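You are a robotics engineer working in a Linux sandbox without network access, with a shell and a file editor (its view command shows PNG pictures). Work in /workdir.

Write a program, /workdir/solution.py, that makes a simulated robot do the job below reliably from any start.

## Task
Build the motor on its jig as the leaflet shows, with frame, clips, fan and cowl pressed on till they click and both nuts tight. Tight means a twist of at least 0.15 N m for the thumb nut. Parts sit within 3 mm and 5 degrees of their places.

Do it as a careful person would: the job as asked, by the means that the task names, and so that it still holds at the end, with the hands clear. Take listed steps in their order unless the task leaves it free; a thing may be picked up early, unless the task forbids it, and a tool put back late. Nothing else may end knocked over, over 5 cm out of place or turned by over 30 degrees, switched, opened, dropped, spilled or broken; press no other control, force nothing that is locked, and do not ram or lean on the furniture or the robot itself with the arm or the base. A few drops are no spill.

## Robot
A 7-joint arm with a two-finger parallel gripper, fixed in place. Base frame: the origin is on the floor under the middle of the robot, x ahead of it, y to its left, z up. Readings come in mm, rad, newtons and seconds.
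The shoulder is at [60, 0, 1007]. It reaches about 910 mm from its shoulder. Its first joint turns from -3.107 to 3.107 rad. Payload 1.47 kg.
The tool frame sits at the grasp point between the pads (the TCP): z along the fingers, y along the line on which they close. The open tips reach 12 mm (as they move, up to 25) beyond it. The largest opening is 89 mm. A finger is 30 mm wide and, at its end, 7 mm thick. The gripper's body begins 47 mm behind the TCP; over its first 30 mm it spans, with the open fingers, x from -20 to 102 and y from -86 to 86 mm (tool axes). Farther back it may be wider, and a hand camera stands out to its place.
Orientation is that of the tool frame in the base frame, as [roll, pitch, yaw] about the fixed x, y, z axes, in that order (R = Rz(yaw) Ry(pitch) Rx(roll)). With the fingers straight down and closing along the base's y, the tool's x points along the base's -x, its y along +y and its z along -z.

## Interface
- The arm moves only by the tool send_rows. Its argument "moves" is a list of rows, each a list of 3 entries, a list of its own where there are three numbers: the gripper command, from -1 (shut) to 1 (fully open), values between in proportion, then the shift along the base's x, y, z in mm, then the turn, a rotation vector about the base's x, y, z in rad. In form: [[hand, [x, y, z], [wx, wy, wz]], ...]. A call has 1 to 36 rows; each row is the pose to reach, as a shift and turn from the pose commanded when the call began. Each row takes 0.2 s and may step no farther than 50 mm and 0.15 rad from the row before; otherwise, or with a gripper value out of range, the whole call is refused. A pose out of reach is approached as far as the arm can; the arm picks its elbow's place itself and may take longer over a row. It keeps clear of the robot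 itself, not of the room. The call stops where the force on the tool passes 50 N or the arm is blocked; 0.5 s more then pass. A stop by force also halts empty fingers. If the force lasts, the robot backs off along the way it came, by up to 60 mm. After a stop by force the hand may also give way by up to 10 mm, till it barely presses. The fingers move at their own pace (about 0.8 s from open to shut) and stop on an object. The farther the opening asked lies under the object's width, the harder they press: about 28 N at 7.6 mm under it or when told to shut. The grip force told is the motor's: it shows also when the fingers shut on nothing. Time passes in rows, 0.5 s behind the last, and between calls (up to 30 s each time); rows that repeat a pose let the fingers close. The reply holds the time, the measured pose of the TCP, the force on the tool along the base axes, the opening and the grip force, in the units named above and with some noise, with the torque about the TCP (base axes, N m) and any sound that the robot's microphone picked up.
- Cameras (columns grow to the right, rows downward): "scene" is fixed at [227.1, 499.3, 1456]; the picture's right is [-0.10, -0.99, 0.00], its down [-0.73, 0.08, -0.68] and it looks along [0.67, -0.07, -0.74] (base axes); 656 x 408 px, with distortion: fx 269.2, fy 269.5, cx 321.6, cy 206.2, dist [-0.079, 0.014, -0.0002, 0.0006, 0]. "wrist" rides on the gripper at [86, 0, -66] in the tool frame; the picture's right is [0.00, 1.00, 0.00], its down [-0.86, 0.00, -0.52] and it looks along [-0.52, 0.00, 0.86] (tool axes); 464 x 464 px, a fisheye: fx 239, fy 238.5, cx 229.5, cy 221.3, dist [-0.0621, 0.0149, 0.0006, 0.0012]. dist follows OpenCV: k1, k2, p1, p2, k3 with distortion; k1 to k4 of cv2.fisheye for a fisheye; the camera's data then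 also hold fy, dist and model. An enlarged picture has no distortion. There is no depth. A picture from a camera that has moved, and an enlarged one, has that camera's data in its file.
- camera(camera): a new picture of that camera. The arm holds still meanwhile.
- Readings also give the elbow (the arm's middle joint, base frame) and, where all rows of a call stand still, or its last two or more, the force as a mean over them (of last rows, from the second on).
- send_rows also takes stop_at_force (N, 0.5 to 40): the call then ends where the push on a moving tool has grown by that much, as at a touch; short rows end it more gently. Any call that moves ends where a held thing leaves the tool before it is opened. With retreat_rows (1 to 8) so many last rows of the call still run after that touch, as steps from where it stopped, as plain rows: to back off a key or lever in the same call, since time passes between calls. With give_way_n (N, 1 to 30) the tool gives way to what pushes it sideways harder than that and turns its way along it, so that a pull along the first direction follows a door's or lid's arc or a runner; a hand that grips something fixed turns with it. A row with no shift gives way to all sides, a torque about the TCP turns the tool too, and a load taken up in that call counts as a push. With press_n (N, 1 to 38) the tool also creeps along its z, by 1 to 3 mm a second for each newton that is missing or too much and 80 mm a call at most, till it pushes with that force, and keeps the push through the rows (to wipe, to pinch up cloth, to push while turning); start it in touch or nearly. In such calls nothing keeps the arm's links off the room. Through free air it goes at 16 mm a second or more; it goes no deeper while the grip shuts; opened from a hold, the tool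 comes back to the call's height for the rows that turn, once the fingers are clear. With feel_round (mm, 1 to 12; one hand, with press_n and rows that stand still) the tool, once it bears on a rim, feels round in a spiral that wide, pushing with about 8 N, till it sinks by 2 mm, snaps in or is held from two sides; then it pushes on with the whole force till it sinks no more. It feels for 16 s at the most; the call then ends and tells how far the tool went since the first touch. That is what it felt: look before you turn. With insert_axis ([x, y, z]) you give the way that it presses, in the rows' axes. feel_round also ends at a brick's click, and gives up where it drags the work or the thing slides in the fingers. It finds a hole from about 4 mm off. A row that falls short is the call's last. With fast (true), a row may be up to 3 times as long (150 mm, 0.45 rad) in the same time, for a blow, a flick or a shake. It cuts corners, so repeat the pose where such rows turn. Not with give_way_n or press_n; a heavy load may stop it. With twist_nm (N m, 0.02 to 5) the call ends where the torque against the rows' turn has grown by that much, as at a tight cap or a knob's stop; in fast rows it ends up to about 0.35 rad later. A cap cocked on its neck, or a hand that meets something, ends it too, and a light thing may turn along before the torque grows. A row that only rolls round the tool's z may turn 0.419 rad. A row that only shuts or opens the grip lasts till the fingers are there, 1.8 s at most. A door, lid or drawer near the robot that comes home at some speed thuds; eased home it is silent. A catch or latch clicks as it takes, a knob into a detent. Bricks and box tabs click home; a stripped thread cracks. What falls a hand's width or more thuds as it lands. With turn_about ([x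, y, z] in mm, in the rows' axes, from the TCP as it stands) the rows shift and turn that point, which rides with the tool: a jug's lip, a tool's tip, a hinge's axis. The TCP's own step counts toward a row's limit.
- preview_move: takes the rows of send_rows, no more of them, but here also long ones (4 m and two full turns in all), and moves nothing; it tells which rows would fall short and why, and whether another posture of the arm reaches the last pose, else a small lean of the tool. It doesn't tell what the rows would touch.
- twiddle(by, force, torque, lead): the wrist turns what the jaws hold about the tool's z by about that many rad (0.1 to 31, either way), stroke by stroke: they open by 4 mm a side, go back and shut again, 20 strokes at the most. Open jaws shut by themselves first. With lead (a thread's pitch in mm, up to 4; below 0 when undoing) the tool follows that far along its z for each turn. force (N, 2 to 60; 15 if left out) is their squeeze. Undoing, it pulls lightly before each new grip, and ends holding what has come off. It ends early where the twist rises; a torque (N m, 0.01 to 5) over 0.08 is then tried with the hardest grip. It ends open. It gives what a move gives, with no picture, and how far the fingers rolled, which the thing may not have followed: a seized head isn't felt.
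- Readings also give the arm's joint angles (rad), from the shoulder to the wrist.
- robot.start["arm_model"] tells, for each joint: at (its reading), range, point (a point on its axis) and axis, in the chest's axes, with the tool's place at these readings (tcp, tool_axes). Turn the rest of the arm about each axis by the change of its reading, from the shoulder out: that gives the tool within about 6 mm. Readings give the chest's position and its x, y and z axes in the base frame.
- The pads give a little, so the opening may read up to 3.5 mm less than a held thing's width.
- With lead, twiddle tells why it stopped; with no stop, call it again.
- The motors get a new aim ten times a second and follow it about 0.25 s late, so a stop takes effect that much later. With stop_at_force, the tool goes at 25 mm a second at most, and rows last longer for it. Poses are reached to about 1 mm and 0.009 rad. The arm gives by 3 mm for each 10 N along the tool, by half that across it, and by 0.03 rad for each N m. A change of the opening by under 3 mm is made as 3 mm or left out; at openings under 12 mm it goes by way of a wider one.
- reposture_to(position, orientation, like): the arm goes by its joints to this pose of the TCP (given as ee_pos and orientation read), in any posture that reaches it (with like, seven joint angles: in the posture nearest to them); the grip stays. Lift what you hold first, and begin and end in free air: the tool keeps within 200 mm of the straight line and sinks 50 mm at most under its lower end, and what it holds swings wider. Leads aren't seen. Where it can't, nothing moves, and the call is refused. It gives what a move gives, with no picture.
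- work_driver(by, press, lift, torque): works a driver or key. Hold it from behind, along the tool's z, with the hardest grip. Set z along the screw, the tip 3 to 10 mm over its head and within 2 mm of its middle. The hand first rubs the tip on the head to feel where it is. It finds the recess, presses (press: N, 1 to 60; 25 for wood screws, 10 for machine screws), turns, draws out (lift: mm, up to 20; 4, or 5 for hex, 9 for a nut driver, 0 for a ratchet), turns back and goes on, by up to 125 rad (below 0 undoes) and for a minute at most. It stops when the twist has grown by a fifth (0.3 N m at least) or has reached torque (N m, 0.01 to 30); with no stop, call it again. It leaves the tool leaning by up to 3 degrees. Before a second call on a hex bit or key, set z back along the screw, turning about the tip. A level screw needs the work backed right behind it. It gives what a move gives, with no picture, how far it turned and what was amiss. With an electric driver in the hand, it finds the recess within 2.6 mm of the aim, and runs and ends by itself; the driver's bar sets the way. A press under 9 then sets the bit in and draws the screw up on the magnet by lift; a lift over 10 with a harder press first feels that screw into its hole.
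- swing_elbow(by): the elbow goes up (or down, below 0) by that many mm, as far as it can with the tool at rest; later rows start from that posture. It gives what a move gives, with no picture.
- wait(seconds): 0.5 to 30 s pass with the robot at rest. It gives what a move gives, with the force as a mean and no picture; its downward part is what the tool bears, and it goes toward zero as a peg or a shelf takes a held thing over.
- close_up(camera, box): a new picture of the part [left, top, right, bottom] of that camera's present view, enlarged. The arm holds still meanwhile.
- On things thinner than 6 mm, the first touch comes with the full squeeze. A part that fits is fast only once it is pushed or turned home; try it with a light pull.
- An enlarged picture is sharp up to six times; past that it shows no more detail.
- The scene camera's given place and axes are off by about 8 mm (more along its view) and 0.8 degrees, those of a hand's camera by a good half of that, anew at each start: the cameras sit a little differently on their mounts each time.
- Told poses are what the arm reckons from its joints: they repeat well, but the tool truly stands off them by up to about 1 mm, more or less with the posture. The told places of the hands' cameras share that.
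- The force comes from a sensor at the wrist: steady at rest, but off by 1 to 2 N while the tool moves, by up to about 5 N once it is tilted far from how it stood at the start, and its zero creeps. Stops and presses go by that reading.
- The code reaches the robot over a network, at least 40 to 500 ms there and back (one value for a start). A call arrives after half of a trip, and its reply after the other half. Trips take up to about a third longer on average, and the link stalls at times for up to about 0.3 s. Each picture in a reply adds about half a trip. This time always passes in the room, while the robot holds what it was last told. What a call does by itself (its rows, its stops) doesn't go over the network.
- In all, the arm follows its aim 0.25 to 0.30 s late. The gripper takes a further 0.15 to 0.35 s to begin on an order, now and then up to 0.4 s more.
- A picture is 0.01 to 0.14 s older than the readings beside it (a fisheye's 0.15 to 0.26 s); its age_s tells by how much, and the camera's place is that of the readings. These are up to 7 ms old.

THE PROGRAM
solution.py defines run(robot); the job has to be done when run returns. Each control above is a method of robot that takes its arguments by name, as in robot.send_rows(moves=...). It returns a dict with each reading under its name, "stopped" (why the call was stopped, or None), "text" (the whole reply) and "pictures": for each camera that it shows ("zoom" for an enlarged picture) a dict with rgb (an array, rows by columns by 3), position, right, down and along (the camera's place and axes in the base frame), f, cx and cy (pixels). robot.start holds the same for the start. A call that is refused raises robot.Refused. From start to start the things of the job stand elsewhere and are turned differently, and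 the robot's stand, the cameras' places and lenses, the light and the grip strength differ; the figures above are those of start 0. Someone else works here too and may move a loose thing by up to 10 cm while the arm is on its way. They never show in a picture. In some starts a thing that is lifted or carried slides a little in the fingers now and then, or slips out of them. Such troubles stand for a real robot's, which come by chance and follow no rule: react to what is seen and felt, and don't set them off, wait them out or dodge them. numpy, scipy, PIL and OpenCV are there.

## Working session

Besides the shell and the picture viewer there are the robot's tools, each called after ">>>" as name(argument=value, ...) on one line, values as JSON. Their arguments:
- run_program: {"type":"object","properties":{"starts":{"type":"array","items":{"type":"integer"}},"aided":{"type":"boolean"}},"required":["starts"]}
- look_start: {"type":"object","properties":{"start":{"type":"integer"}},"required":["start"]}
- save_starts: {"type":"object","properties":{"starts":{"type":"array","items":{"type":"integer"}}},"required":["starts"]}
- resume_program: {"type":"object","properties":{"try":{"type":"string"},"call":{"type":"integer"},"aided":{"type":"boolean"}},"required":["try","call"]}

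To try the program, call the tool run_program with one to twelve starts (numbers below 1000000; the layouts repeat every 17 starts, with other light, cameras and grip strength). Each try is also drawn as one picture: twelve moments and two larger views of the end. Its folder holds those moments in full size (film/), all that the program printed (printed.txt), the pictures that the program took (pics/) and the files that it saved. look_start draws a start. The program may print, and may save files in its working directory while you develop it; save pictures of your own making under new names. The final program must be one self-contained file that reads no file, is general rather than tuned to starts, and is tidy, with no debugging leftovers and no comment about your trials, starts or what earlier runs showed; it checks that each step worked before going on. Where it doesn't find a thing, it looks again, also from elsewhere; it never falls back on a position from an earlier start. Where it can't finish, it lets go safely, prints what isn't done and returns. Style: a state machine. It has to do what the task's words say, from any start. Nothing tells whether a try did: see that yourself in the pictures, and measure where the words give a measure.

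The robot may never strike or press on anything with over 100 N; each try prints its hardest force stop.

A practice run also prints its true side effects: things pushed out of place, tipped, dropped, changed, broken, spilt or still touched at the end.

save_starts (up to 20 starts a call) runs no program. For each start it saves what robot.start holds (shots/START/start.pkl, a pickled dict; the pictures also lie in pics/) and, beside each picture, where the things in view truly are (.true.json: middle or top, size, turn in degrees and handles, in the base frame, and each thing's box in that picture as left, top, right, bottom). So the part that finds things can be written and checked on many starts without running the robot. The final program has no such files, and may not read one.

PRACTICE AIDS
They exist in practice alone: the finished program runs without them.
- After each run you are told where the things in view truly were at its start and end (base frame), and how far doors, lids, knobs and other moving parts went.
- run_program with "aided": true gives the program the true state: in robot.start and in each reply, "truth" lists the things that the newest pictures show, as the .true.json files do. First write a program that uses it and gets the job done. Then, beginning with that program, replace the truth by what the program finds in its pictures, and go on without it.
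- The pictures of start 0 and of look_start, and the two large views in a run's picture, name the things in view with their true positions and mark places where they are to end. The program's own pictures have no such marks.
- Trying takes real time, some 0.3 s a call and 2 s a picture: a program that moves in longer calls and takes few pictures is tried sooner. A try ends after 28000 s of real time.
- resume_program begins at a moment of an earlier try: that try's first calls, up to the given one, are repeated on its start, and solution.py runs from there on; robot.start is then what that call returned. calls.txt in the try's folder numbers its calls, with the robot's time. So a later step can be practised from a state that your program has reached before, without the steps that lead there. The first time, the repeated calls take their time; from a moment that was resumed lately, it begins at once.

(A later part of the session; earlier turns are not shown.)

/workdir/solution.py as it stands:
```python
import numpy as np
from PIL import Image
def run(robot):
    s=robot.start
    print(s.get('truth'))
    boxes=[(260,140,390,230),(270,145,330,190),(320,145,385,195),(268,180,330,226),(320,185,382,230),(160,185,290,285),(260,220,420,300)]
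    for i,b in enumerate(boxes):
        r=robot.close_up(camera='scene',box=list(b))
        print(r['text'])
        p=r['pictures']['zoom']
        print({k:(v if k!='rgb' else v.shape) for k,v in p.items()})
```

>>> run_program(starts=[6], aided=true)

```text
start 6: the program ran to its end; ended at 1 s after 7 calls; force stops 0; side effects: none; picture: runs/002_start6/film.png
truly, at the start (base frame, mm): drive end shield middle [361.0, 283.0, 752.0], turned -51.0 degrees; small ball bearing middle [765.0, 197.0, 762.0], turned -45.0 degrees; small ball bearing middle [804.0, 158.0, 762.0], turned -45.0 degrees; curved magnet middle [263.0, 474.0, 767.0], turned -46.0 degrees; curved magnet middle [280.0, 360.0, 767.0], turned 147.0 degrees; small armature middle [400.0, 520.0, 821.0], turned -45.0 degrees; brush plate middle [861.0, 101.0, 764.0], turned -45.0 degrees; small carbon brush middle [499.0, 112.0, 747.0], turned -43.0 degrees; spacer sleeve middle [620.0, -35.0, 750.0], turned -56.0 degrees; small carbon brush middle [509.0, 80.0, 747.0], turned -41.0 degrees; spacer sleeve middle [687.0, -86.0, 750.0], turned -38.0 degrees; fan end shield middle [447.0, 365.0, 748.0], turned -75.0 degrees; motor frame middle [586.0, 412.0, 795.0], turned -30.0 degrees; brush clip middle [690.0, 150.0, 748.0], turned -24.0 degrees; thumb nut middle [705.0, -10.0, 747.0], turned -27.0 degrees; brush clip middle [569.0, 66.0, 748.0], turned -65.0 degrees
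truly, at the end (base frame, mm): drive end shield middle [361.0, 283.0, 752.0], turned -51.0 degrees; small ball bearing middle [765.0, 197.0, 762.0], turned -45.0 degrees; small ball bearing middle [804.0, 158.0, 762.0], turned -45.0 degrees; curved magnet middle [263.0, 474.0, 767.0], turned -46.0 degrees; curved magnet middle [280.0, 360.0, 767.0], turned 147.0 degrees; small armature middle [400.0, 520.0, 821.0], turned -45.0 degrees; brush plate middle [861.0, 101.0, 764.0], turned -45.0 degrees; small carbon brush middle [499.0, 112.0, 747.0], turned -43.0 degrees; spacer sleeve middle [620.0, -35.0, 750.0], turned -56.0 degrees; small carbon brush middle [509.0, 80.0, 747.0], turned -41.0 degrees; spacer sleeve middle [687.0, -86.0, 750.0], turned -38.0 degrees; fan end shield middle [447.0, 365.0, 748.0], turned -75.0 degrees; motor frame middle [586.0, 412.0, 795.0], turned -30.0 degrees; brush clip middle [690.0, 150.0, 748.0], turned -24.0 degrees; thumb nut middle [705.0, -10.0, 747.0], turned -27.0 degrees; brush clip middle [569.0, 66.0, 748.0], turned -65.0 degrees
90.0, 150.0, 748.0], 'size': [19.0, 13.0, 17.0], 'yaw': -24.0, 'tilt': 0, 'foot_top_z': [740.0, 757.0]}, {'name': 'thumb nut', 'centre': [705.0, -10.0, 747.0], 'size': [23.0, 23.0, 15.0], 'yaw': -27.0, 'tilt': 0, 'foot_top_z': [740.0, 755.0]}, {'name': 'brush clip', 'centre': [569.0, 66.0, 748.0], 'size': [19.0, 13.0, 17.0], 'yaw': -65.0, 'tilt': 0, 'foot_top_z': [740.0, 757.0]}]
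4.55 times; it has an f, cx and cy of its own
{'position': array([  55.8, -642.1, 1299.9]), 'right': array([ 0.8069, -0.5907,  0.    ]), 'down': array([-0.2128, -0.2907, -0.9328]), 'along': array([ 0.551 ,  0.7527, -0.3603]), 'f': 1571.4, 'cx': 312.4, 'cy': 302.7, 'age_s': 0.053, 'rgb': (412, 656, 3)}
9.09 times; it has an f, cx and cy of its own
{'position': array([  55.8, -642.1, 1299.9]), 'right': array([ 0.8069, -0.5907,  0.    ]), 'down': array([-0.2128, -0.2907, -0.9328]), 'along': array([ 0.551 ,  0.7527, -0.3603]), 'f': 3136.7, 'cx': 525.1, 'cy': 558.5, 'age_s': 0.086, 'rgb': (412, 656, 3)}
8.20 times; it has an f, cx and cy of its own
{'position': array([  55.8, -642.1, 1299.9]), 'right': array([ 0.8069, -0.5907,  0.    ]), 'down': array([-0.2128, -0.2907, -0.9328]), 'along': array([ 0.551 ,  0.7527, -0.3603]), 'f': 2828.0, 'cx': 73.5, 'cy': 503.6, 'age_s': 0.042, 'rgb': (412, 656, 3)}
8.93 times; it has an f, cx and cy of its own
{'position': array([  55.8, -642.1, 1299.9]), 'right': array([ 0.8069, -0.5907,  0.    ]), 'down': array([-0.2128, -0.2907, -0.9328]), 'along': array([ 0.551 ,  0.7527, -0.3603]), 'f': 3081.6, 'cx': 530.1, 'cy': 234.2, 'age_s': 0.085, 'rgb': (412, 656, 3)}
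9.15 times; it has an f, cx and cy of its own
{'position': array([  55.8, -642.1, 1299.9]), 'right': array([ 0.8069, -0.5907,  0.    ]), 'down': array([-0.2128, -0.2907, -0.9328]), 'along': array([ 0.551 ,  0.7527, -0.3603]), 'f': 3155.4, 'cx': 58.4, 'cy': 193.8, 'age_s': 0.041, 'rgb': (412, 656, 3)}
4.03 times; it has an f, cx and cy of its own
{'position': array([  55.8, -642.1, 1299.9]), 'right': array([ 0.8069, -0.5907,  0.    ]), 'down': array([-0.2128, -0.2907, -0.9328]), 'along': array([ 0.551 ,  0.7527, -0.3603]), 'f': 1391.6, 'cx': 725.0, 'cy': 86.9, 'age_s': 0.074, 'rgb': (412, 656, 3)}
4.06 times; it has an f, cx and cy of its own
{'position': array([  55.8, -642.1, 1299.9]), 'right': array([ 0.8069, -0.5907,  0.    ]), 'down': array([-0.2128, -0.2907, -0.9328]), 'along': array([ 0.551 ,  0.7527, -0.3603]), 'f': 1399.7, 'cx': 252.1, 'cy': -14.8, 'age_s': 0.04, 'rgb': (412, 656, 3)}
```

```bash
cd /workdir; ls -R runs/002_start6 | head -50; cat runs/002_start6/calls.txt; ls runs
```

```text
runs/002_start6:
calls.txt
film
film.png
pics
printed.txt
solution.py

runs/002_start6/film:
00_0s.png
01_0s.png
02_0s.png
03_0s.png
04_0s.png
05_0s.png
06_1s.png
07_1s.png
08_1s.png
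09_1s.png
10_1s.png
11_1s.png

runs/002_start6/pics:
000_scene.json
000_scene.png
000_wrist.json
000_wrist.png
001_zoom.json
001_zoom.png
002_zoom.json
002_zoom.png
003_zoom.json
003_zoom.png
004_zoom.json
004_zoom.png
005_zoom.json
005_zoom.png
006_zoom.json
006_zoom.png
007_zoom.json
007_zoom.png
1 0.0 s close_up
2 0.1 s close_up
3 0.2 s close_up
4 0.3 s close_up
5 0.4 s close_up
6 0.5 s close_up
7 0.6 s close_up
002_start6
```

View /workdir/runs/002_start6/film.png

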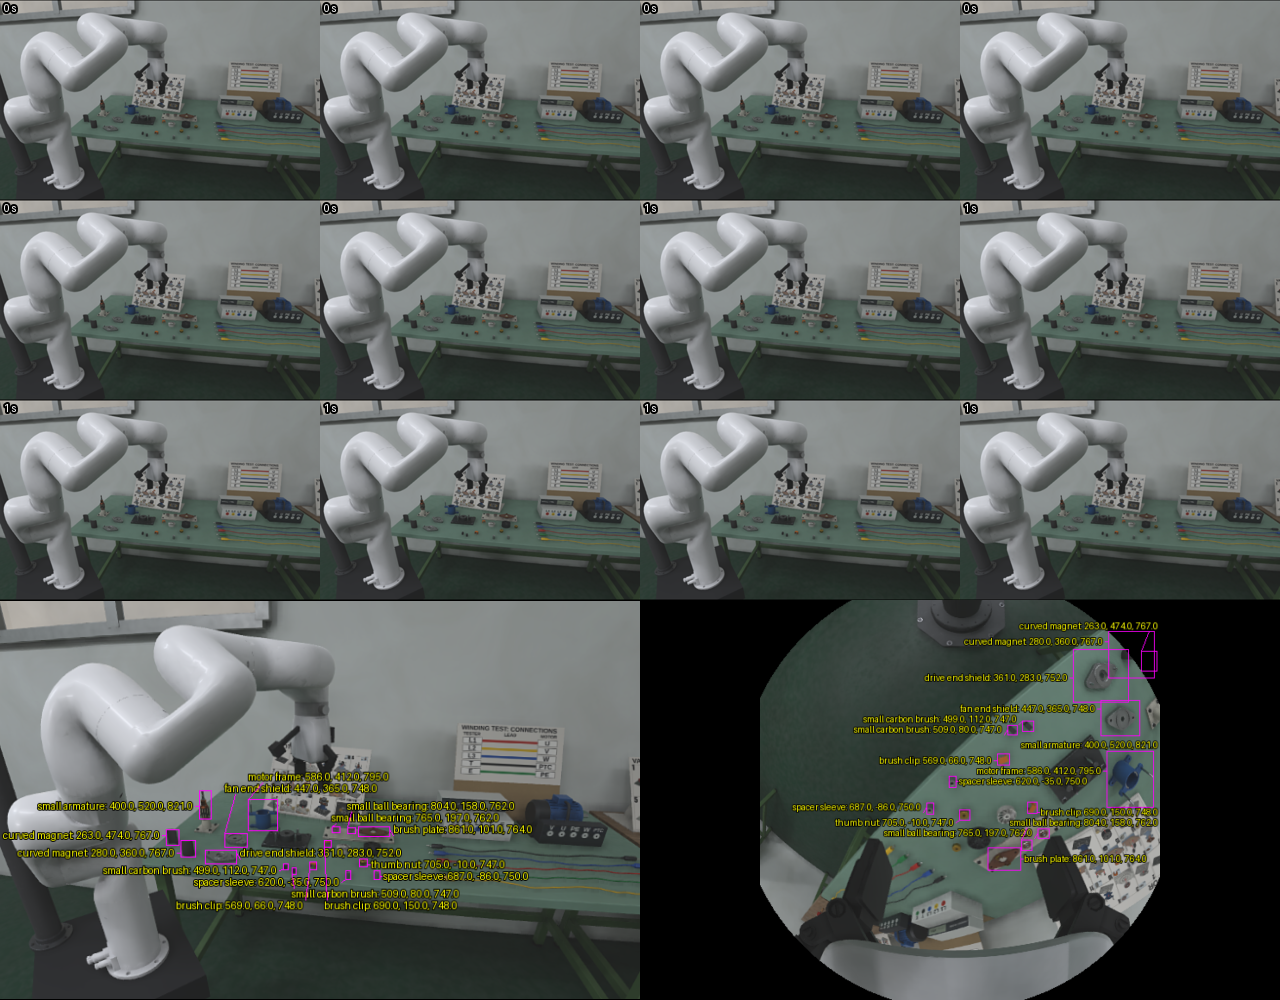

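```bash
cd /workdir; cat > dev/lib0.py <<'EOF'
import numpy as np, cv2, os, pickle
from scipy.spatial.transform import Rotation as Rot
def down(psi, tilt=0.0):
    R=Rot.from_euler('z',psi).as_matrix()@Rot.from_euler('y',-tilt).as_matrix()@np.diag([-1.,1,-1])
    return R
class Arm:
    def __init__(s,robot):
        s.r=robot; s.last=robot.start
        s.p=np.array(s.last['ee_pos'],float); s.R=Rot.from_euler('xyz',s.last['orientation']).as_matrix(); s.g=1.0
    def meas(s):
        return np.array(s.last['ee_pos'],float), Rot.from_euler('xyz',s.last['orientation']).as_matrix()
    def go(s,p,R=None,g=None,step=45,ang=0.14,hold=0,**kw):
        p=np.array(p,float); R=s.R if R is None else R; g=s.g if g is None else g
        while True:
            d=p-s.p; w=Rot.from_matrix(R@s.R.T).as_rotvec()
            n=max(1,int(np.ceil(max(np.linalg.norm(d)/step,np.linalg.norm(w)/ang))))
            m=min(n,36-hold)
            rows=[[g,list(d*(i+1)/n),list(w*(i+1)/n)] for i in range(m)]
            if m==n: rows+= [rows[-1]]*hold
            s.last=s.r.send_rows(moves=rows,**kw)
            s.g=g
            if s.last['stopped']:
                print('STOPPED',s.last['text']); s.p,s.R=s.meas(); return s.last
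            s.p=s.p+d*m/n; s.R=Rot.from_rotvec(w*m/n).as_matrix()@s.R
            if m==n: return s.last
EOF
cat > dev/e1.py <<'EOF'
def run(robot):
    print(os.getcwd(), os.listdir('.'), os.path.exists('/workdir/dev'))
    a=Arm(robot)
    r=a.go([560,260,1050],down(np.pi/4,0.45))
    print(r['text']); print(r.keys(), r['pictures'].keys())
    r=robot.camera(camera='wrist')
    print(r['text'])
    for b in [(100,60,360,320),(100,60,230,190),(230,60,360,190),(100,190,230,320),(230,190,360,320)]:
        r=robot.close_up(camera='wrist',box=list(b))
        p=r['pictures']['zoom']
        print({k:(v if k!='rgb' else v.shape) for k,v in p.items()})
EOF
cat dev/lib0.py dev/e1.py > solution.py
```

```text
(no output)
```

>>> run_program(starts=[4])

```text
start 4: the program ran to its end; ended at 4 s after 7 calls; force stops 0; side effects: none; picture: runs/003_start4/film.png
truly, at the start (base frame, mm): drive end shield middle [442.0, 211.0, 752.0], turned -15.0 degrees; small ball bearing middle [765.0, 197.0, 762.0], turned -45.0 degrees; small ball bearing middle [804.0, 158.0, 762.0], turned -45.0 degrees; curved magnet middle [271.0, 309.0, 767.0], turned -33.0 degrees; curved magnet middle [334.0, 466.0, 767.0], turned 160.0 degrees; small armature middle [400.0, 520.0, 821.0], turned -45.0 degrees; brush plate middle [861.0, 101.0, 764.0], turned -45.0 degrees; small carbon brush middle [596.0, 40.0, 747.0], turned -40.0 degrees; spacer sleeve middle [630.0, -24.0, 750.0], turned -65.0 degrees; small carbon brush middle [600.0, 6.0, 747.0], turned -47.0 degrees; spacer sleeve middle [717.0, -113.0, 750.0], turned -24.0 degrees; fan end shield middle [420.0, 392.0, 748.0], turned -55.0 degrees; motor frame middle [563.0, 416.0, 795.0], turned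 -68.0 degrees; brush clip middle [492.0, 105.0, 748.0], turned -34.0 degrees; thumb nut middle [678.0, 15.0, 747.0], turned -36.0 degrees; brush clip middle [540.0, 68.0, 748.0], turned -55.0 degrees
truly, at the end (base frame, mm): drive end shield middle [442.0, 211.0, 752.0], turned -15.0 degrees; small ball bearing middle [765.0, 197.0, 762.0], turned -45.0 degrees; small ball bearing middle [804.0, 158.0, 762.0], turned -45.0 degrees; curved magnet middle [271.0, 309.0, 767.0], turned -33.0 degrees; curved magnet middle [334.0, 466.0, 767.0], turned 160.0 degrees; small armature middle [400.0, 520.0, 821.0], turned -45.0 degrees; brush plate middle [861.0, 101.0, 764.0], turned -45.0 degrees; small carbon brush middle [596.0, 40.0, 747.0], turned -40.0 degrees; spacer sleeve middle [630.0, -24.0, 750.0], turned -65.0 degrees; small carbon brush middle [600.0, 6.0, 747.0], turned -47.0 degrees; fan end shield middle [420.0, 392.0, 748.0], turned -55.0 degrees; motor frame middle [563.0, 416.0, 795.0], turned -68.0 degrees; brush clip middle [492.0, 105.0, 748.0], turned -34.0 degrees; thumb nut middle [678.0, 15.0, 747.0], turned -36.0 degrees; brush clip middle [540.0, 68.0, 748.0], turned -55.0 degrees; thumb nut middle [711.0, -21.0, 747.0], turned -74.0 degrees
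/workdir/runs/003_start4 ['.link', 'solution.py', 'printed.txt', 'pics'] True
time_s: 3.0
ee_pos: [560.5, 259.3, 1049.4]
orientation: [3.14, 0.45, -2.36]
wrist_force: [-0.7, -0.4, -0.3]
moment: [0.06, -0.1, 0.0]
opening: 88.7
grasp_force: 0.1
joint angles: [-1.354, -0.833, 1.321, 1.89, 1.183, 1.288, 2.11]
elbow: [64.9, 213.9, 1214.0]
joints allow a turn about the tool's z of: [0.873, -5.585]
chest position: [0.1, 0.1, 1006.9]
chest axes: [[1.0, 0.0, 0.0], [0.0, 1.0, 0.0], [0.0, 0.0, 1.0]]
dict_keys(['stopped', 'text', 'time_s', 'ee_pos', 'orientation', 'wrist_force', 'moment', 'opening', 'grasp_force', 'joint angles', 'elbow', "joints allow a turn about the tool's z of", 'chest position', 'chest axes', 'pictures']) dict_keys([])
taken
{'position': array([ 485.6,  184.1, 1071.9]), 'right': array([-0.7055,  0.7087,  0.0018]), 'down': array([0.3884, 0.3844, 0.8375]), 'along': array([ 0.5929,  0.5915, -0.5464]), 'f': 291.4, 'cx': 230.6, 'cy': 301.5, 'age_s': 0.208, 'rgb': (464, 464, 3)}
{'position': array([ 485.6,  184.1, 1071.9]), 'right': array([-0.7056,  0.7087,  0.0018]), 'down': array([0.3884, 0.3844, 0.8375]), 'along': array([ 0.5928,  0.5915, -0.5465]), 'f': 542.0, 'cx': 445.7, 'cy': 535.5, 'age_s': 0.208, 'rgb': (464, 464, 3)}
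{'position': array([ 485.6,  184.1, 1072. ]), 'right': array([-0.7056,  0.7086,  0.0017]), 'down': array([0.3883, 0.3845, 0.8375]), 'along': array([ 0.5928,  0.5915, -0.5465]), 'f': 540.2, 'cx': 15.0, 'cy': 535.3, 'age_s': 0.232, 'rgb': (464, 464, 3)}
{'position': array([ 485.6,  184.1, 1072. ]), 'right': array([-0.7056,  0.7086,  0.0017]), 'down': array([0.3883, 0.3846, 0.8374]), 'along': array([ 0.5928,  0.5915, -0.5465]), 'f': 690.0, 'cx': 462.2, 'cy': 107.0, 'age_s': 0.232, 'rgb': (464, 464, 3)}
{'position': array([ 485.6,  184.1, 1072. ]), 'right': array([-0.7056,  0.7086,  0.0017]), 'down': array([0.3883, 0.3846, 0.8374]), 'along': array([ 0.5928,  0.5915, -0.5465]), 'f': 687.7, 'cx': -1.7, 'cy': 107.3, 'age_s': 0.232, 'rgb': (464, 464, 3)}
```

View /workdir/runs/003_start4/film.png

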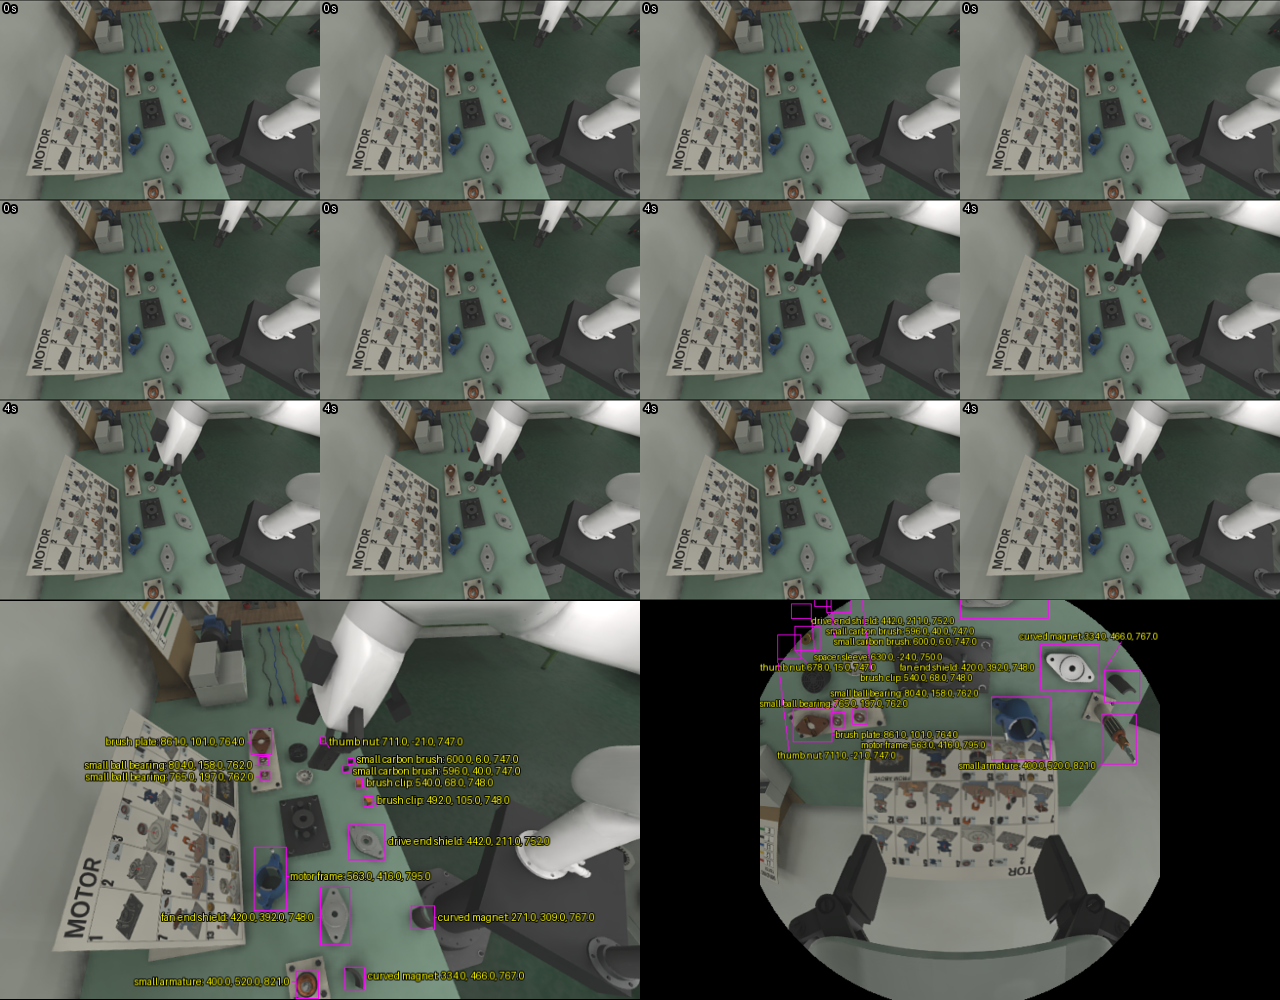

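```bash
cd /workdir; ls runs/003_start4/pics; cat > dev/mont.py <<'EOF'
import sys
from PIL import Image, ImageDraw
def mont(files,out,cols=3,scale=1.0,label=True):
    ims=[Image.open(f).convert('RGB') for f in files]
    ims=[im.resize((int(im.width*scale),int(im.height*scale)),Image.LANCZOS) for im in ims]
    w=max(i.width for i in ims);h=max(i.height for i in ims)
    rows=(len(ims)+cols-1)//cols
    W=Image.new('RGB',(w*cols,h*rows))
    for k,im in enumerate(ims):
        W.paste(im,((k%cols)*w,(k//cols)*h))
        if label: ImageDraw.Draw(W).text(((k%cols)*w+2,(k//cols)*h+2),files[k].split('/')[-1][:-4],fill=(255,255,0))
    W.save(out)
if __name__=='__main__':
    mont(sys.argv[4:],sys.argv[1],int(sys.argv[2]),float(sys.argv[3]))
EOF
python3 dev/mont.py dev/m.png 3 1 runs/003_start4/pics/00[1-9]*.png
```

```text
000_scene.json
000_scene.png
000_wrist.json
000_wrist.png
002_wrist.json
002_wrist.png
003_zoom.json
003_zoom.png
004_zoom.json
004_zoom.png
005_zoom.json
005_zoom.png
006_zoom.json
006_zoom.png
007_zoom.json
007_zoom.png
```

View /workdir/dev/m.png

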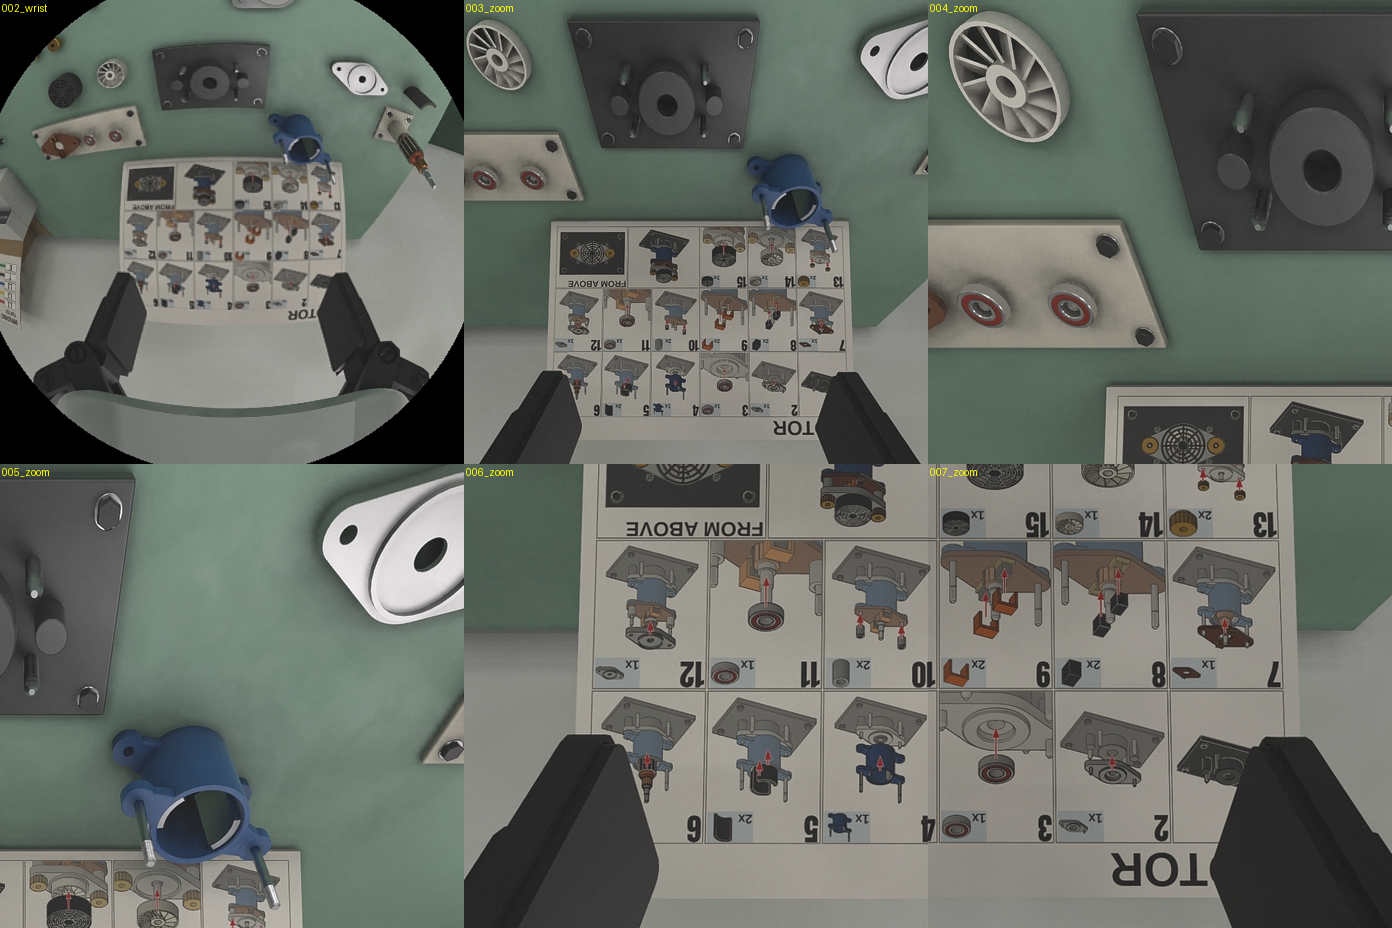

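```bash
cd /workdir; cat >> dev/lib0.py <<'EOF'
def project(pic,P):
    P=np.atleast_2d(np.array(P,float))-pic['position']
    x,y,z=P@pic['right'],P@pic['down'],P@pic['along']
    m=pic.get('model')
    if m=='fisheye':
        r=np.hypot(x,y); th=np.arctan2(r,z); k=pic['dist']
        td=th*(1+k[0]*th**2+k[1]*th**4+k[2]*th**6+k[3]*th**8)
        s=td/np.maximum(r,1e-9)
        return np.stack([pic['f']*x*s+pic['cx'],pic['fy']*y*s+pic['cy']],-1)
    return np.stack([pic['f']*x/z+pic['cx'],pic['f']*y/z+pic['cy']],-1)
WR=dict(f=239.,fy=238.5,cx=229.5,cy=221.3,dist=[-0.0621,0.0149,0.0006,0.0012],model='fisheye')
def wristcam(p,R):
    d=dict(WR); d['position']=p+R@np.array([86.5,0,-66.3]); d['right']=R@np.array([0,1.,0]); d['down']=R@np.array([-.8551,0,-.5186]); d['along']=R@np.array([-.5186,0,.8551]); return d
def zoom(a,P,rad):
    c=wristcam(*a.meas()); u=project(c,P)[0]; h=max(239*rad/np.linalg.norm(np.array(P)-c['position']),38.7)
    b=[max(0,u[0]-h),max(0,u[1]-h),min(464,u[0]+h),min(464,u[1]+h)]
    return a.r.close_up(camera='wrist',box=[int(round(v)) for v in b])['pictures']['zoom']
EOF
cat > dev/e1.py <<'EOF'
def run(robot):
    a=Arm(robot)
    r=a.go([560,260,1050],down(np.pi/4,0.45),g=1)
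    r=a.go([590,290,1010],down(np.pi/4,0.6),g=1)
    r=robot.camera(camera='wrist')
    for y in range(3):
      for x in range(3):
        b=[100+x*88,105+y*66,100+x*88+92,105+y*66+92]
        r=robot.close_up(camera='wrist',box=list(b))
EOF
cat dev/lib0.py dev/e1.py > solution.py
```

```text
(no output)
```

>>> run_program(starts=[4])

```text
start 4: the program ran to its end; ended at 7 s after 12 calls; force stops 0; side effects: none; picture: runs/004_start4/film.png
truly, at the start (base frame, mm): drive end shield middle [442.0, 211.0, 752.0], turned -15.0 degrees; small ball bearing middle [765.0, 197.0, 762.0], turned -45.0 degrees; small ball bearing middle [804.0, 158.0, 762.0], turned -45.0 degrees; curved magnet middle [271.0, 309.0, 767.0], turned -33.0 degrees; curved magnet middle [334.0, 466.0, 767.0], turned 160.0 degrees; small armature middle [400.0, 520.0, 821.0], turned -45.0 degrees; brush plate middle [861.0, 101.0, 764.0], turned -45.0 degrees; small carbon brush middle [596.0, 40.0, 747.0], turned -40.0 degrees; spacer sleeve middle [630.0, -24.0, 750.0], turned -65.0 degrees; small carbon brush middle [600.0, 6.0, 747.0], turned -47.0 degrees; spacer sleeve middle [717.0, -113.0, 750.0], turned -24.0 degrees; fan end shield middle [420.0, 392.0, 748.0], turned -55.0 degrees; motor frame middle [563.0, 416.0, 795.0], turned -68.0 degrees; brush clip middle [492.0, 105.0, 748.0], turned -34.0 degrees; thumb nut middle [678.0, 15.0, 747.0], turned -36.0 degrees; brush clip middle [540.0, 68.0, 748.0], turned -55.0 degrees
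truly, at the end (base frame, mm): drive end shield middle [442.0, 211.0, 752.0], turned -15.0 degrees; small ball bearing middle [765.0, 197.0, 762.0], turned -45.0 degrees; small ball bearing middle [804.0, 158.0, 762.0], turned -45.0 degrees; curved magnet middle [271.0, 309.0, 767.0], turned -33.0 degrees; curved magnet middle [334.0, 466.0, 767.0], turned 160.0 degrees; small armature middle [400.0, 520.0, 821.0], turned -45.0 degrees; brush plate middle [861.0, 101.0, 764.0], turned -45.0 degrees; small carbon brush middle [596.0, 40.0, 747.0], turned -40.0 degrees; spacer sleeve middle [630.0, -24.0, 750.0], turned -65.0 degrees; small carbon brush middle [600.0, 6.0, 747.0], turned -47.0 degrees; fan end shield middle [420.0, 392.0, 748.0], turned -55.0 degrees; motor frame middle [563.0, 416.0, 795.0], turned -68.0 degrees; brush clip middle [492.0, 105.0, 748.0], turned -34.0 degrees; brush clip middle [540.0, 68.0, 748.0], turned -55.0 degrees; cooling fan middle [677.0, 132.0, 747.0], turned -64.0 degrees; fan cowl middle [744.0, 70.0, 752.0], turned -59.0 degrees
```

```bash
cd /workdir; python3 -c "
from PIL import Image
import glob
fs=sorted(glob.glob('runs/004_start4/pics/*zoom.png'))[::-1]
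W=Image.new('RGB',(464*3,464*3))
for k,f in enumerate(fs): W.paste(Image.open(f).rotate(180),((k%3)*464,(k//3)*464))
W.save('dev/m.png')"
```

```text
(no output)
```

View /workdir/dev/m.png

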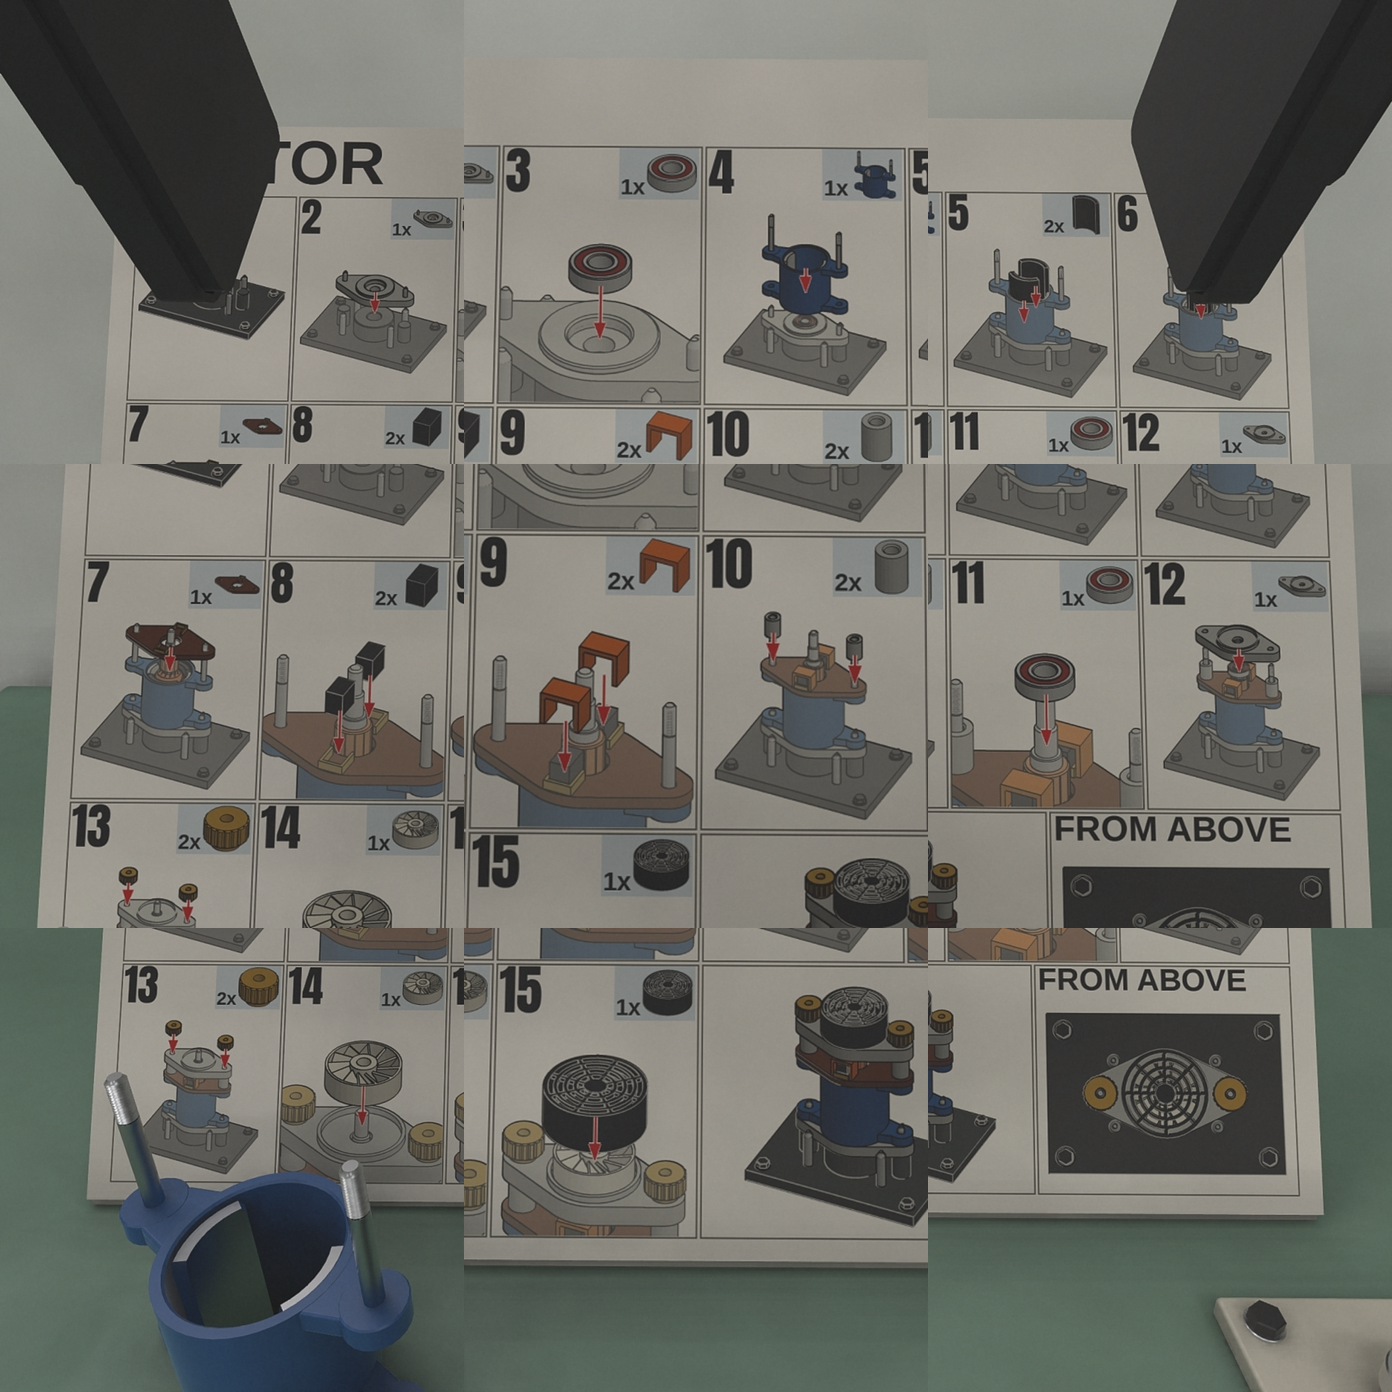

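```bash
cd /workdir
cat > dev/kin.py <<'EOF'
import numpy as np, pickle
from scipy.spatial.transform import Rotation as Rot
from scipy.optimize import least_squares
class Kin:
    def __init__(s,st):
        m=st['arm_model']; s.at=np.array(m['at']); s.rng=np.array(m['range']); s.pt=np.array(m['point']); s.ax=np.array(m['axis']); s.ax/=np.linalg.norm(s.ax,axis=1)[:,None]
        s.tcp=np.array(m['tcp']); s.R0=np.array(m['tool_axes']).T; s.c=np.array(st['chest position'])
    def fk(s,q):
        R=np.eye(3); t=np.zeros(3)
        for i in range(7):
            Ri=Rot.from_rotvec(s.ax[i]*(q[i]-s.at[i])).as_matrix()
            t=t+R@(s.pt[i]-Ri@s.pt[i]); R=R@Ri
        return R@s.tcp+t+s.c, R@s.R0
    def ik(s,p,R,q0):
        def f(q):
            a,b=s.fk(q); return np.r_[a-p,200*Rot.from_matrix(b@R.T).as_rotvec(),0.5*q[2]]
        r=least_squares(f,q0,bounds=(s.rng[:,0],s.rng[:,1]))
        return r.x,np.linalg.norm(r.fun[:6])
if __name__=='__main__':
    k=Kin(pickle.load(open('shots/0/start.pkl','rb')))
    print(k.fk(np.zeros(7))); print(k.fk([0,0.3,0,1.5,0,1.2,0]))
    for name,P in [('b1',(765,197,764)),('b2',(804,158,764)),('plate',(861,101,764))]:
      for td in [-45,-19,0,10]:
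        for t in range(0,50,2):
            R=Rot.from_euler('z',np.radians(td)).as_matrix()@Rot.from_euler('y',-np.radians(t)).as_matrix()@np.diag([1.,-1,-1])
            q,e=k.ik(np.array(P),R,np.array([0.2,1.0,0,1.0,0,1,0]))
            e2=k.ik(np.array(P)+[0,0,40],R,q)[1]
            if e<0.1 and e2<0.1: print(name,td,t,q.round(2)); break
EOF
python3 dev/kin.py
```

```text
(array([-4.09776474e+01, -2.46381557e-02,  1.88930313e+03]), array([[-1.00000223e+00,  1.73251664e-04, -1.07412632e-04],
       [-1.74105029e-04, -1.00000010e+00,  1.21770799e-04],
       [-1.07271427e-04,  1.21159145e-04,  1.00000227e+00]]))
(array([ 6.58108561e+02, -6.21771605e-02,  1.03548778e+03]), array([[ 9.89979573e-01, -9.56598640e-05,  1.41226667e-01],
       [-9.58154021e-05, -1.00000012e+00, -1.09583011e-05],
       [ 1.41226543e-01, -1.94086966e-06, -9.89979595e-01]]))
b1 -45 4 [ 0.29  1.33 -0.    0.52 -0.06  1.26  1.1 ]
b1 -19 4 [ 0.28  1.24 -0.    0.69 -0.04  1.16  0.63]
b1 0 2 [ 0.28  1.33 -0.    0.52 -0.01  1.26  0.28]
b1 10 2 [ 0.27  1.32 -0.    0.54 -0.    1.25  0.1 ]
b2 -45 18 [ 0.28  1.34 -0.    0.55 -0.31  1.12  1.19]
b2 -19 12 [ 0.24  1.26 -0.    0.68 -0.13  1.02  0.63]
b2 0 10 [ 0.22  1.28 -0.    0.65 -0.04  1.04  0.24]
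b2 10 10 [ 0.21  1.27 -0.    0.67 -0.01  1.03  0.04]
plate -45 44 [ 0.31  1.52 -0.22  0.38 -0.57  0.95  1.4 ]
plate -19 24 [ 0.19  1.46 -0.11  0.4  -0.13  0.92  0.59]
plate 0 22 [ 0.14  1.36 -0.    0.57 -0.07  0.82  0.17]
plate 10 22 [ 0.12  1.35 -0.    0.59  0.03  0.81 -0.07]
```

```bash
cd /workdir; cat > dev/e1.py <<'EOF'
def Rz(phi,tilt=0.0):
    return Rot.from_euler('z',np.radians(phi)).as_matrix()@Rot.from_euler('y',-np.radians(tilt)).as_matrix()@np.diag([1.,-1,-1])
def run(robot):
    a=Arm(robot); log=[]
    cur=[180.]
    def turn(p,phi,tilt=0):
        while abs(phi-cur[0])>120:
            cur[0]+=np.sign(phi-cur[0])*120; a.go(a.p,Rz(cur[0]))
        cur[0]=phi
        return a.go(p,Rz(phi,tilt))
    a.go([480,100,1030])
    print(a.last['joint angles'])
    cur[0]=-180.
    turn([480,150,1030],0)
    print(a.last['text'])
    r=robot.reposture_to(position=a.last['ee_pos'],orientation=a.last['orientation'],like=[0.33,0,0,1.9,0,1.2,0.33])
    print(r['text']); a.last=r; a.p,a.R=a.meas()
    def shot(name,P,rad,phi,mode,dist,tilt=0):
        P=np.array(P,float); R=Rz(phi,tilt); off=R@np.array([86.5,0,-66.3])
        el=np.radians(mode)
        c=P+dist*np.array([np.cos(np.radians(phi))*np.sin(el),np.sin(np.radians(phi))*np.sin(el),np.cos(el)])
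        p=c-off
        zs=max(950,p[2])
        if np.linalg.norm(p[:2]-a.p[:2])>15 or abs(phi-cur[0])>1:
            a.go([a.p[0],a.p[1],max(zs,a.p[2])]); turn([p[0],p[1],zs],phi,tilt)
        r=a.go(p,R,hold=2)
        pic=zoom(a,P,rad)
        print(name,phi,mode,np.round(p-a.meas()[0],1),r['joint angles'])
        log.append(dict(name=name,pic=pic,ee=a.meas(),q=r['joint angles'],P=P))
    J=(590,255,755)
    for phi in (-130,-45,45,135):
        shot('jig',J,110,phi,15,260)
    shot('jig',J,70,135,48,190); shot('jig',J,70,-135,48,190); shot('jig',J,70,-45,0,190)
    for name,P,rad in [('dshield',(442,211,752),62),('fshield',(420,392,750),62),('magnet',(271,309,767),38),('clip',(492,105,748),22),('brush',(596,40,747),22),('sleeve',(630,-24,750),22),('nut',(678,15,747),22),('fan',(677,132,747),33),('cowl',(744,70,752),33)]:
        d=170 if rad>30 else 140
        shot(name,P,rad,10 if name!='fshield' else -45,0,d)
        shot(name,P,rad,-45,50,d,tilt=0 if name not in('cowl',) else 0)
        shot(name,P,rad,-135,50,d)
    shot('frame',(563,416,800),70,-45,0,210); shot('frame',(563,416,800),70,-45,48,230); shot('frame',(563,416,800),70,-135,48,230)
    shot('arm',(400,520,830),70,-45,0,210); shot('arm',(400,520,830),85,-135,55,230,tilt=-15)
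    shot('bear',(785,178,762),45,0,0,160); shot('bear',(785,178,762),45,-135,50,160)
    shot('plate',(861,101,764),62,5,0,170,tilt=15); shot('plate',(861,101,764),62,-135,45,200,tilt=-10);  shot('plate',(861,101,764),62,150,45,200,tilt=-10)
    a.go(a.p+[-50,0,100])
    pickle.dump(log,open('log.pkl','wb'))
EOF
cat dev/lib0.py dev/e1.py > solution.py
```

```text
(no output)
```

>>> run_program(starts=[4])

```text
start 4: the program ran to its end; ended at 317 s after 197 calls; force stops 0; side effects: none; picture: runs/005_start4/film.png
truly, at the start (base frame, mm): drive end shield middle [442.0, 211.0, 752.0], turned -15.0 degrees; small ball bearing middle [765.0, 197.0, 762.0], turned -45.0 degrees; small ball bearing middle [804.0, 158.0, 762.0], turned -45.0 degrees; curved magnet middle [271.0, 309.0, 767.0], turned -33.0 degrees; curved magnet middle [334.0, 466.0, 767.0], turned 160.0 degrees; small armature middle [400.0, 520.0, 821.0], turned -45.0 degrees; brush plate middle [861.0, 101.0, 764.0], turned -45.0 degrees; small carbon brush middle [596.0, 40.0, 747.0], turned -40.0 degrees; spacer sleeve middle [630.0, -24.0, 750.0], turned -65.0 degrees; small carbon brush middle [600.0, 6.0, 747.0], turned -47.0 degrees; spacer sleeve middle [717.0, -113.0, 750.0], turned -24.0 degrees; fan end shield middle [420.0, 392.0, 748.0], turned -55.0 degrees; motor frame middle [563.0, 416.0, 795.0], turned -68.0 degrees; brush clip middle [492.0, 105.0, 748.0], turned -34.0 degrees; thumb nut middle [678.0, 15.0, 747.0], turned -36.0 degrees; brush clip middle [540.0, 68.0, 748.0], turned -55.0 degrees
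truly, at the end (base frame, mm): drive end shield middle [442.0, 211.0, 752.0], turned -15.0 degrees; small ball bearing middle [765.0, 197.0, 762.0], turned -45.0 degrees; small ball bearing middle [804.0, 158.0, 762.0], turned -45.0 degrees; curved magnet middle [271.0, 309.0, 767.0], turned -33.0 degrees; curved magnet middle [334.0, 466.0, 767.0], turned 160.0 degrees; small armature middle [400.0, 520.0, 821.0], turned -45.0 degrees; brush plate middle [861.0, 101.0, 764.0], turned -45.0 degrees; small carbon brush middle [596.0, 40.0, 747.0], turned -40.0 degrees; spacer sleeve middle [630.0, -24.0, 750.0], turned -65.0 degrees; small carbon brush middle [600.0, 6.0, 747.0], turned -47.0 degrees; spacer sleeve middle [717.0, -113.0, 750.0], turned -24.0 degrees; fan end shield middle [420.0, 392.0, 748.0], turned -55.0 degrees; motor frame middle [563.0, 416.0, 795.0], turned -68.0 degrees; brush clip middle [492.0, 105.0, 748.0], turned -34.0 degrees; thumb nut middle [678.0, 15.0, 747.0], turned -36.0 degrees; brush clip middle [540.0, 68.0, 748.0], turned -55.0 degrees
1.199, 2.096, 0.949, 0.956, 2.55]
magnet 10 0 [-0.1  0.3  0.8] [2.005, -0.539, -0.85, 2.684, -0.515, 0.901, 1.396]
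magnet -45 50 [ 0.4 -0.1  0.6] [1.937, -0.079, -1.098, 2.602, -0.12, 0.579, 1.728]
magnet -135 50 [ 0.2 -0.6  0.1] [-0.11, -0.351, 1.18, 2.704, 0.548, 0.653, 2.957]
clip 10 0 [ 0.  -0.6  0.8] [0.295, -0.101, -0.038, 2.63, -0.012, 0.616, 0.098]
clip -45 50 [ 0.1 -0.6  0.3] [0.18, 0.298, 0.021, 2.3, -0.014, 0.543, 1.002]
clip -135 50 [ 0.3 -0.6  0.4] [0.129, 0.229, 0.082, 2.41, -0.042, 0.503, 2.601]
brush 10 0 [0.4 0.1 0.5] [0.162, 0.173, -0.106, 2.297, 0.026, 0.675, -0.136]
brush -45 50 [ 0.1 -0.7  0.5] [0.216, 0.553, -0.183, 1.899, 0.154, 0.703, 0.728]
brush -135 50 [ 0.  -0.2  0.5] [0.344, 0.489, -0.304, 2.028, 0.232, 0.656, 2.244]
sleeve 10 0 [-0.1 -0.2  0. ] [0.11, 0.265, -0.194, 2.161, 0.075, 0.723, -0.305]
sleeve -45 50 [-0.  -0.6  0.3] [0.161, 0.653, -0.26, 1.733, 0.223, 0.784, 0.578]
sleeve -135 50 [ 0.2 -0.7  0.6] [0.346, 0.606, -0.456, 1.869, 0.379, 0.749, 2.035]
nut 10 0 [ 0.2 -0.4  0.6] [0.161, 0.401, -0.171, 1.97, 0.091, 0.778, -0.23]
nut -45 50 [-0.2 -0.3  0.7] [0.208, 0.808, -0.272, 1.475, 0.251, 0.894, 0.646]
nut -135 50 [-0.2 -0.4  0.8] [0.412, 0.766, -0.504, 1.632, 0.457, 0.864, 2.08]
fan 10 0 [-0.3  0.1  0.7] [0.351, 0.382, -0.147, 1.897, 0.068, 0.862, 0.0]
fan -45 50 [-0.2 -0.4  0.2] [0.316, 0.855, -0.236, 1.319, 0.215, 0.995, 0.826]
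fan -135 50 [-0.5 -0.   0.2] [0.572, 0.696, -0.487, 1.672, 0.407, 0.874, 2.276]
cowl 10 0 [ 0.1 -0.1  0.7] [0.246, 0.559, -0.188, 1.611, 0.117, 0.983, -0.152]
cowl -45 50 [20.4 -3.1  0.7] [0.171, 1.026, -0.211, 0.993, 0.199, 1.138, 0.6]
cowl -135 50 [20.5 -3.3  0.9] [0.382, 0.803, -0.426, 1.452, 0.368, 0.969, 2.056]
frame -45 0 [19.4 -3.6  0.4] [0.908, 0.625, -0.087, 1.239, 0.054, 1.281, 1.447]
frame -45 48 [20.1 -3.2  0.6] [0.665, 0.707, -0.12, 1.269, 0.086, 1.173, 1.166]
frame -135 48 [20.4 -3.   0.8] [1.033, 0.382, -0.372, 1.81, 0.161, 0.979, 2.791]
arm -45 0 [20.2 -3.2  1.1] [1.159, 0.616, -0.009, 1.168, 0.007, 1.36, 1.775]
arm -135 55 [20.1 -2.3  1.5] [2.374, 0.375, -1.356, 2.143, 0.459, 0.705, 2.95]
bear 0 0 [20.  -3.   0.9] [0.784, 0.859, -0.766, 1.325, 0.6, 1.194, -0.188]
bear -135 50 [19.8 -3.5  0.8] [0.632, 1.218, -0.937, 0.929, 0.895, 1.33, 2.096]
plate 5 0 [20.5 -3.4  1.3] [0.452, 0.874, -0.475, 1.267, 0.456, 0.836, -0.339]
plate -135 45 [22.1 -3.6  2.1] [0.234, 1.056, -0.316, 0.841, 0.323, 1.084, 1.395]
plate 150 45 [27.1 -3.1  3.3] [0.185, 0.965, -0.059, 0.984, 0.14, 0.972, 0.216]
```

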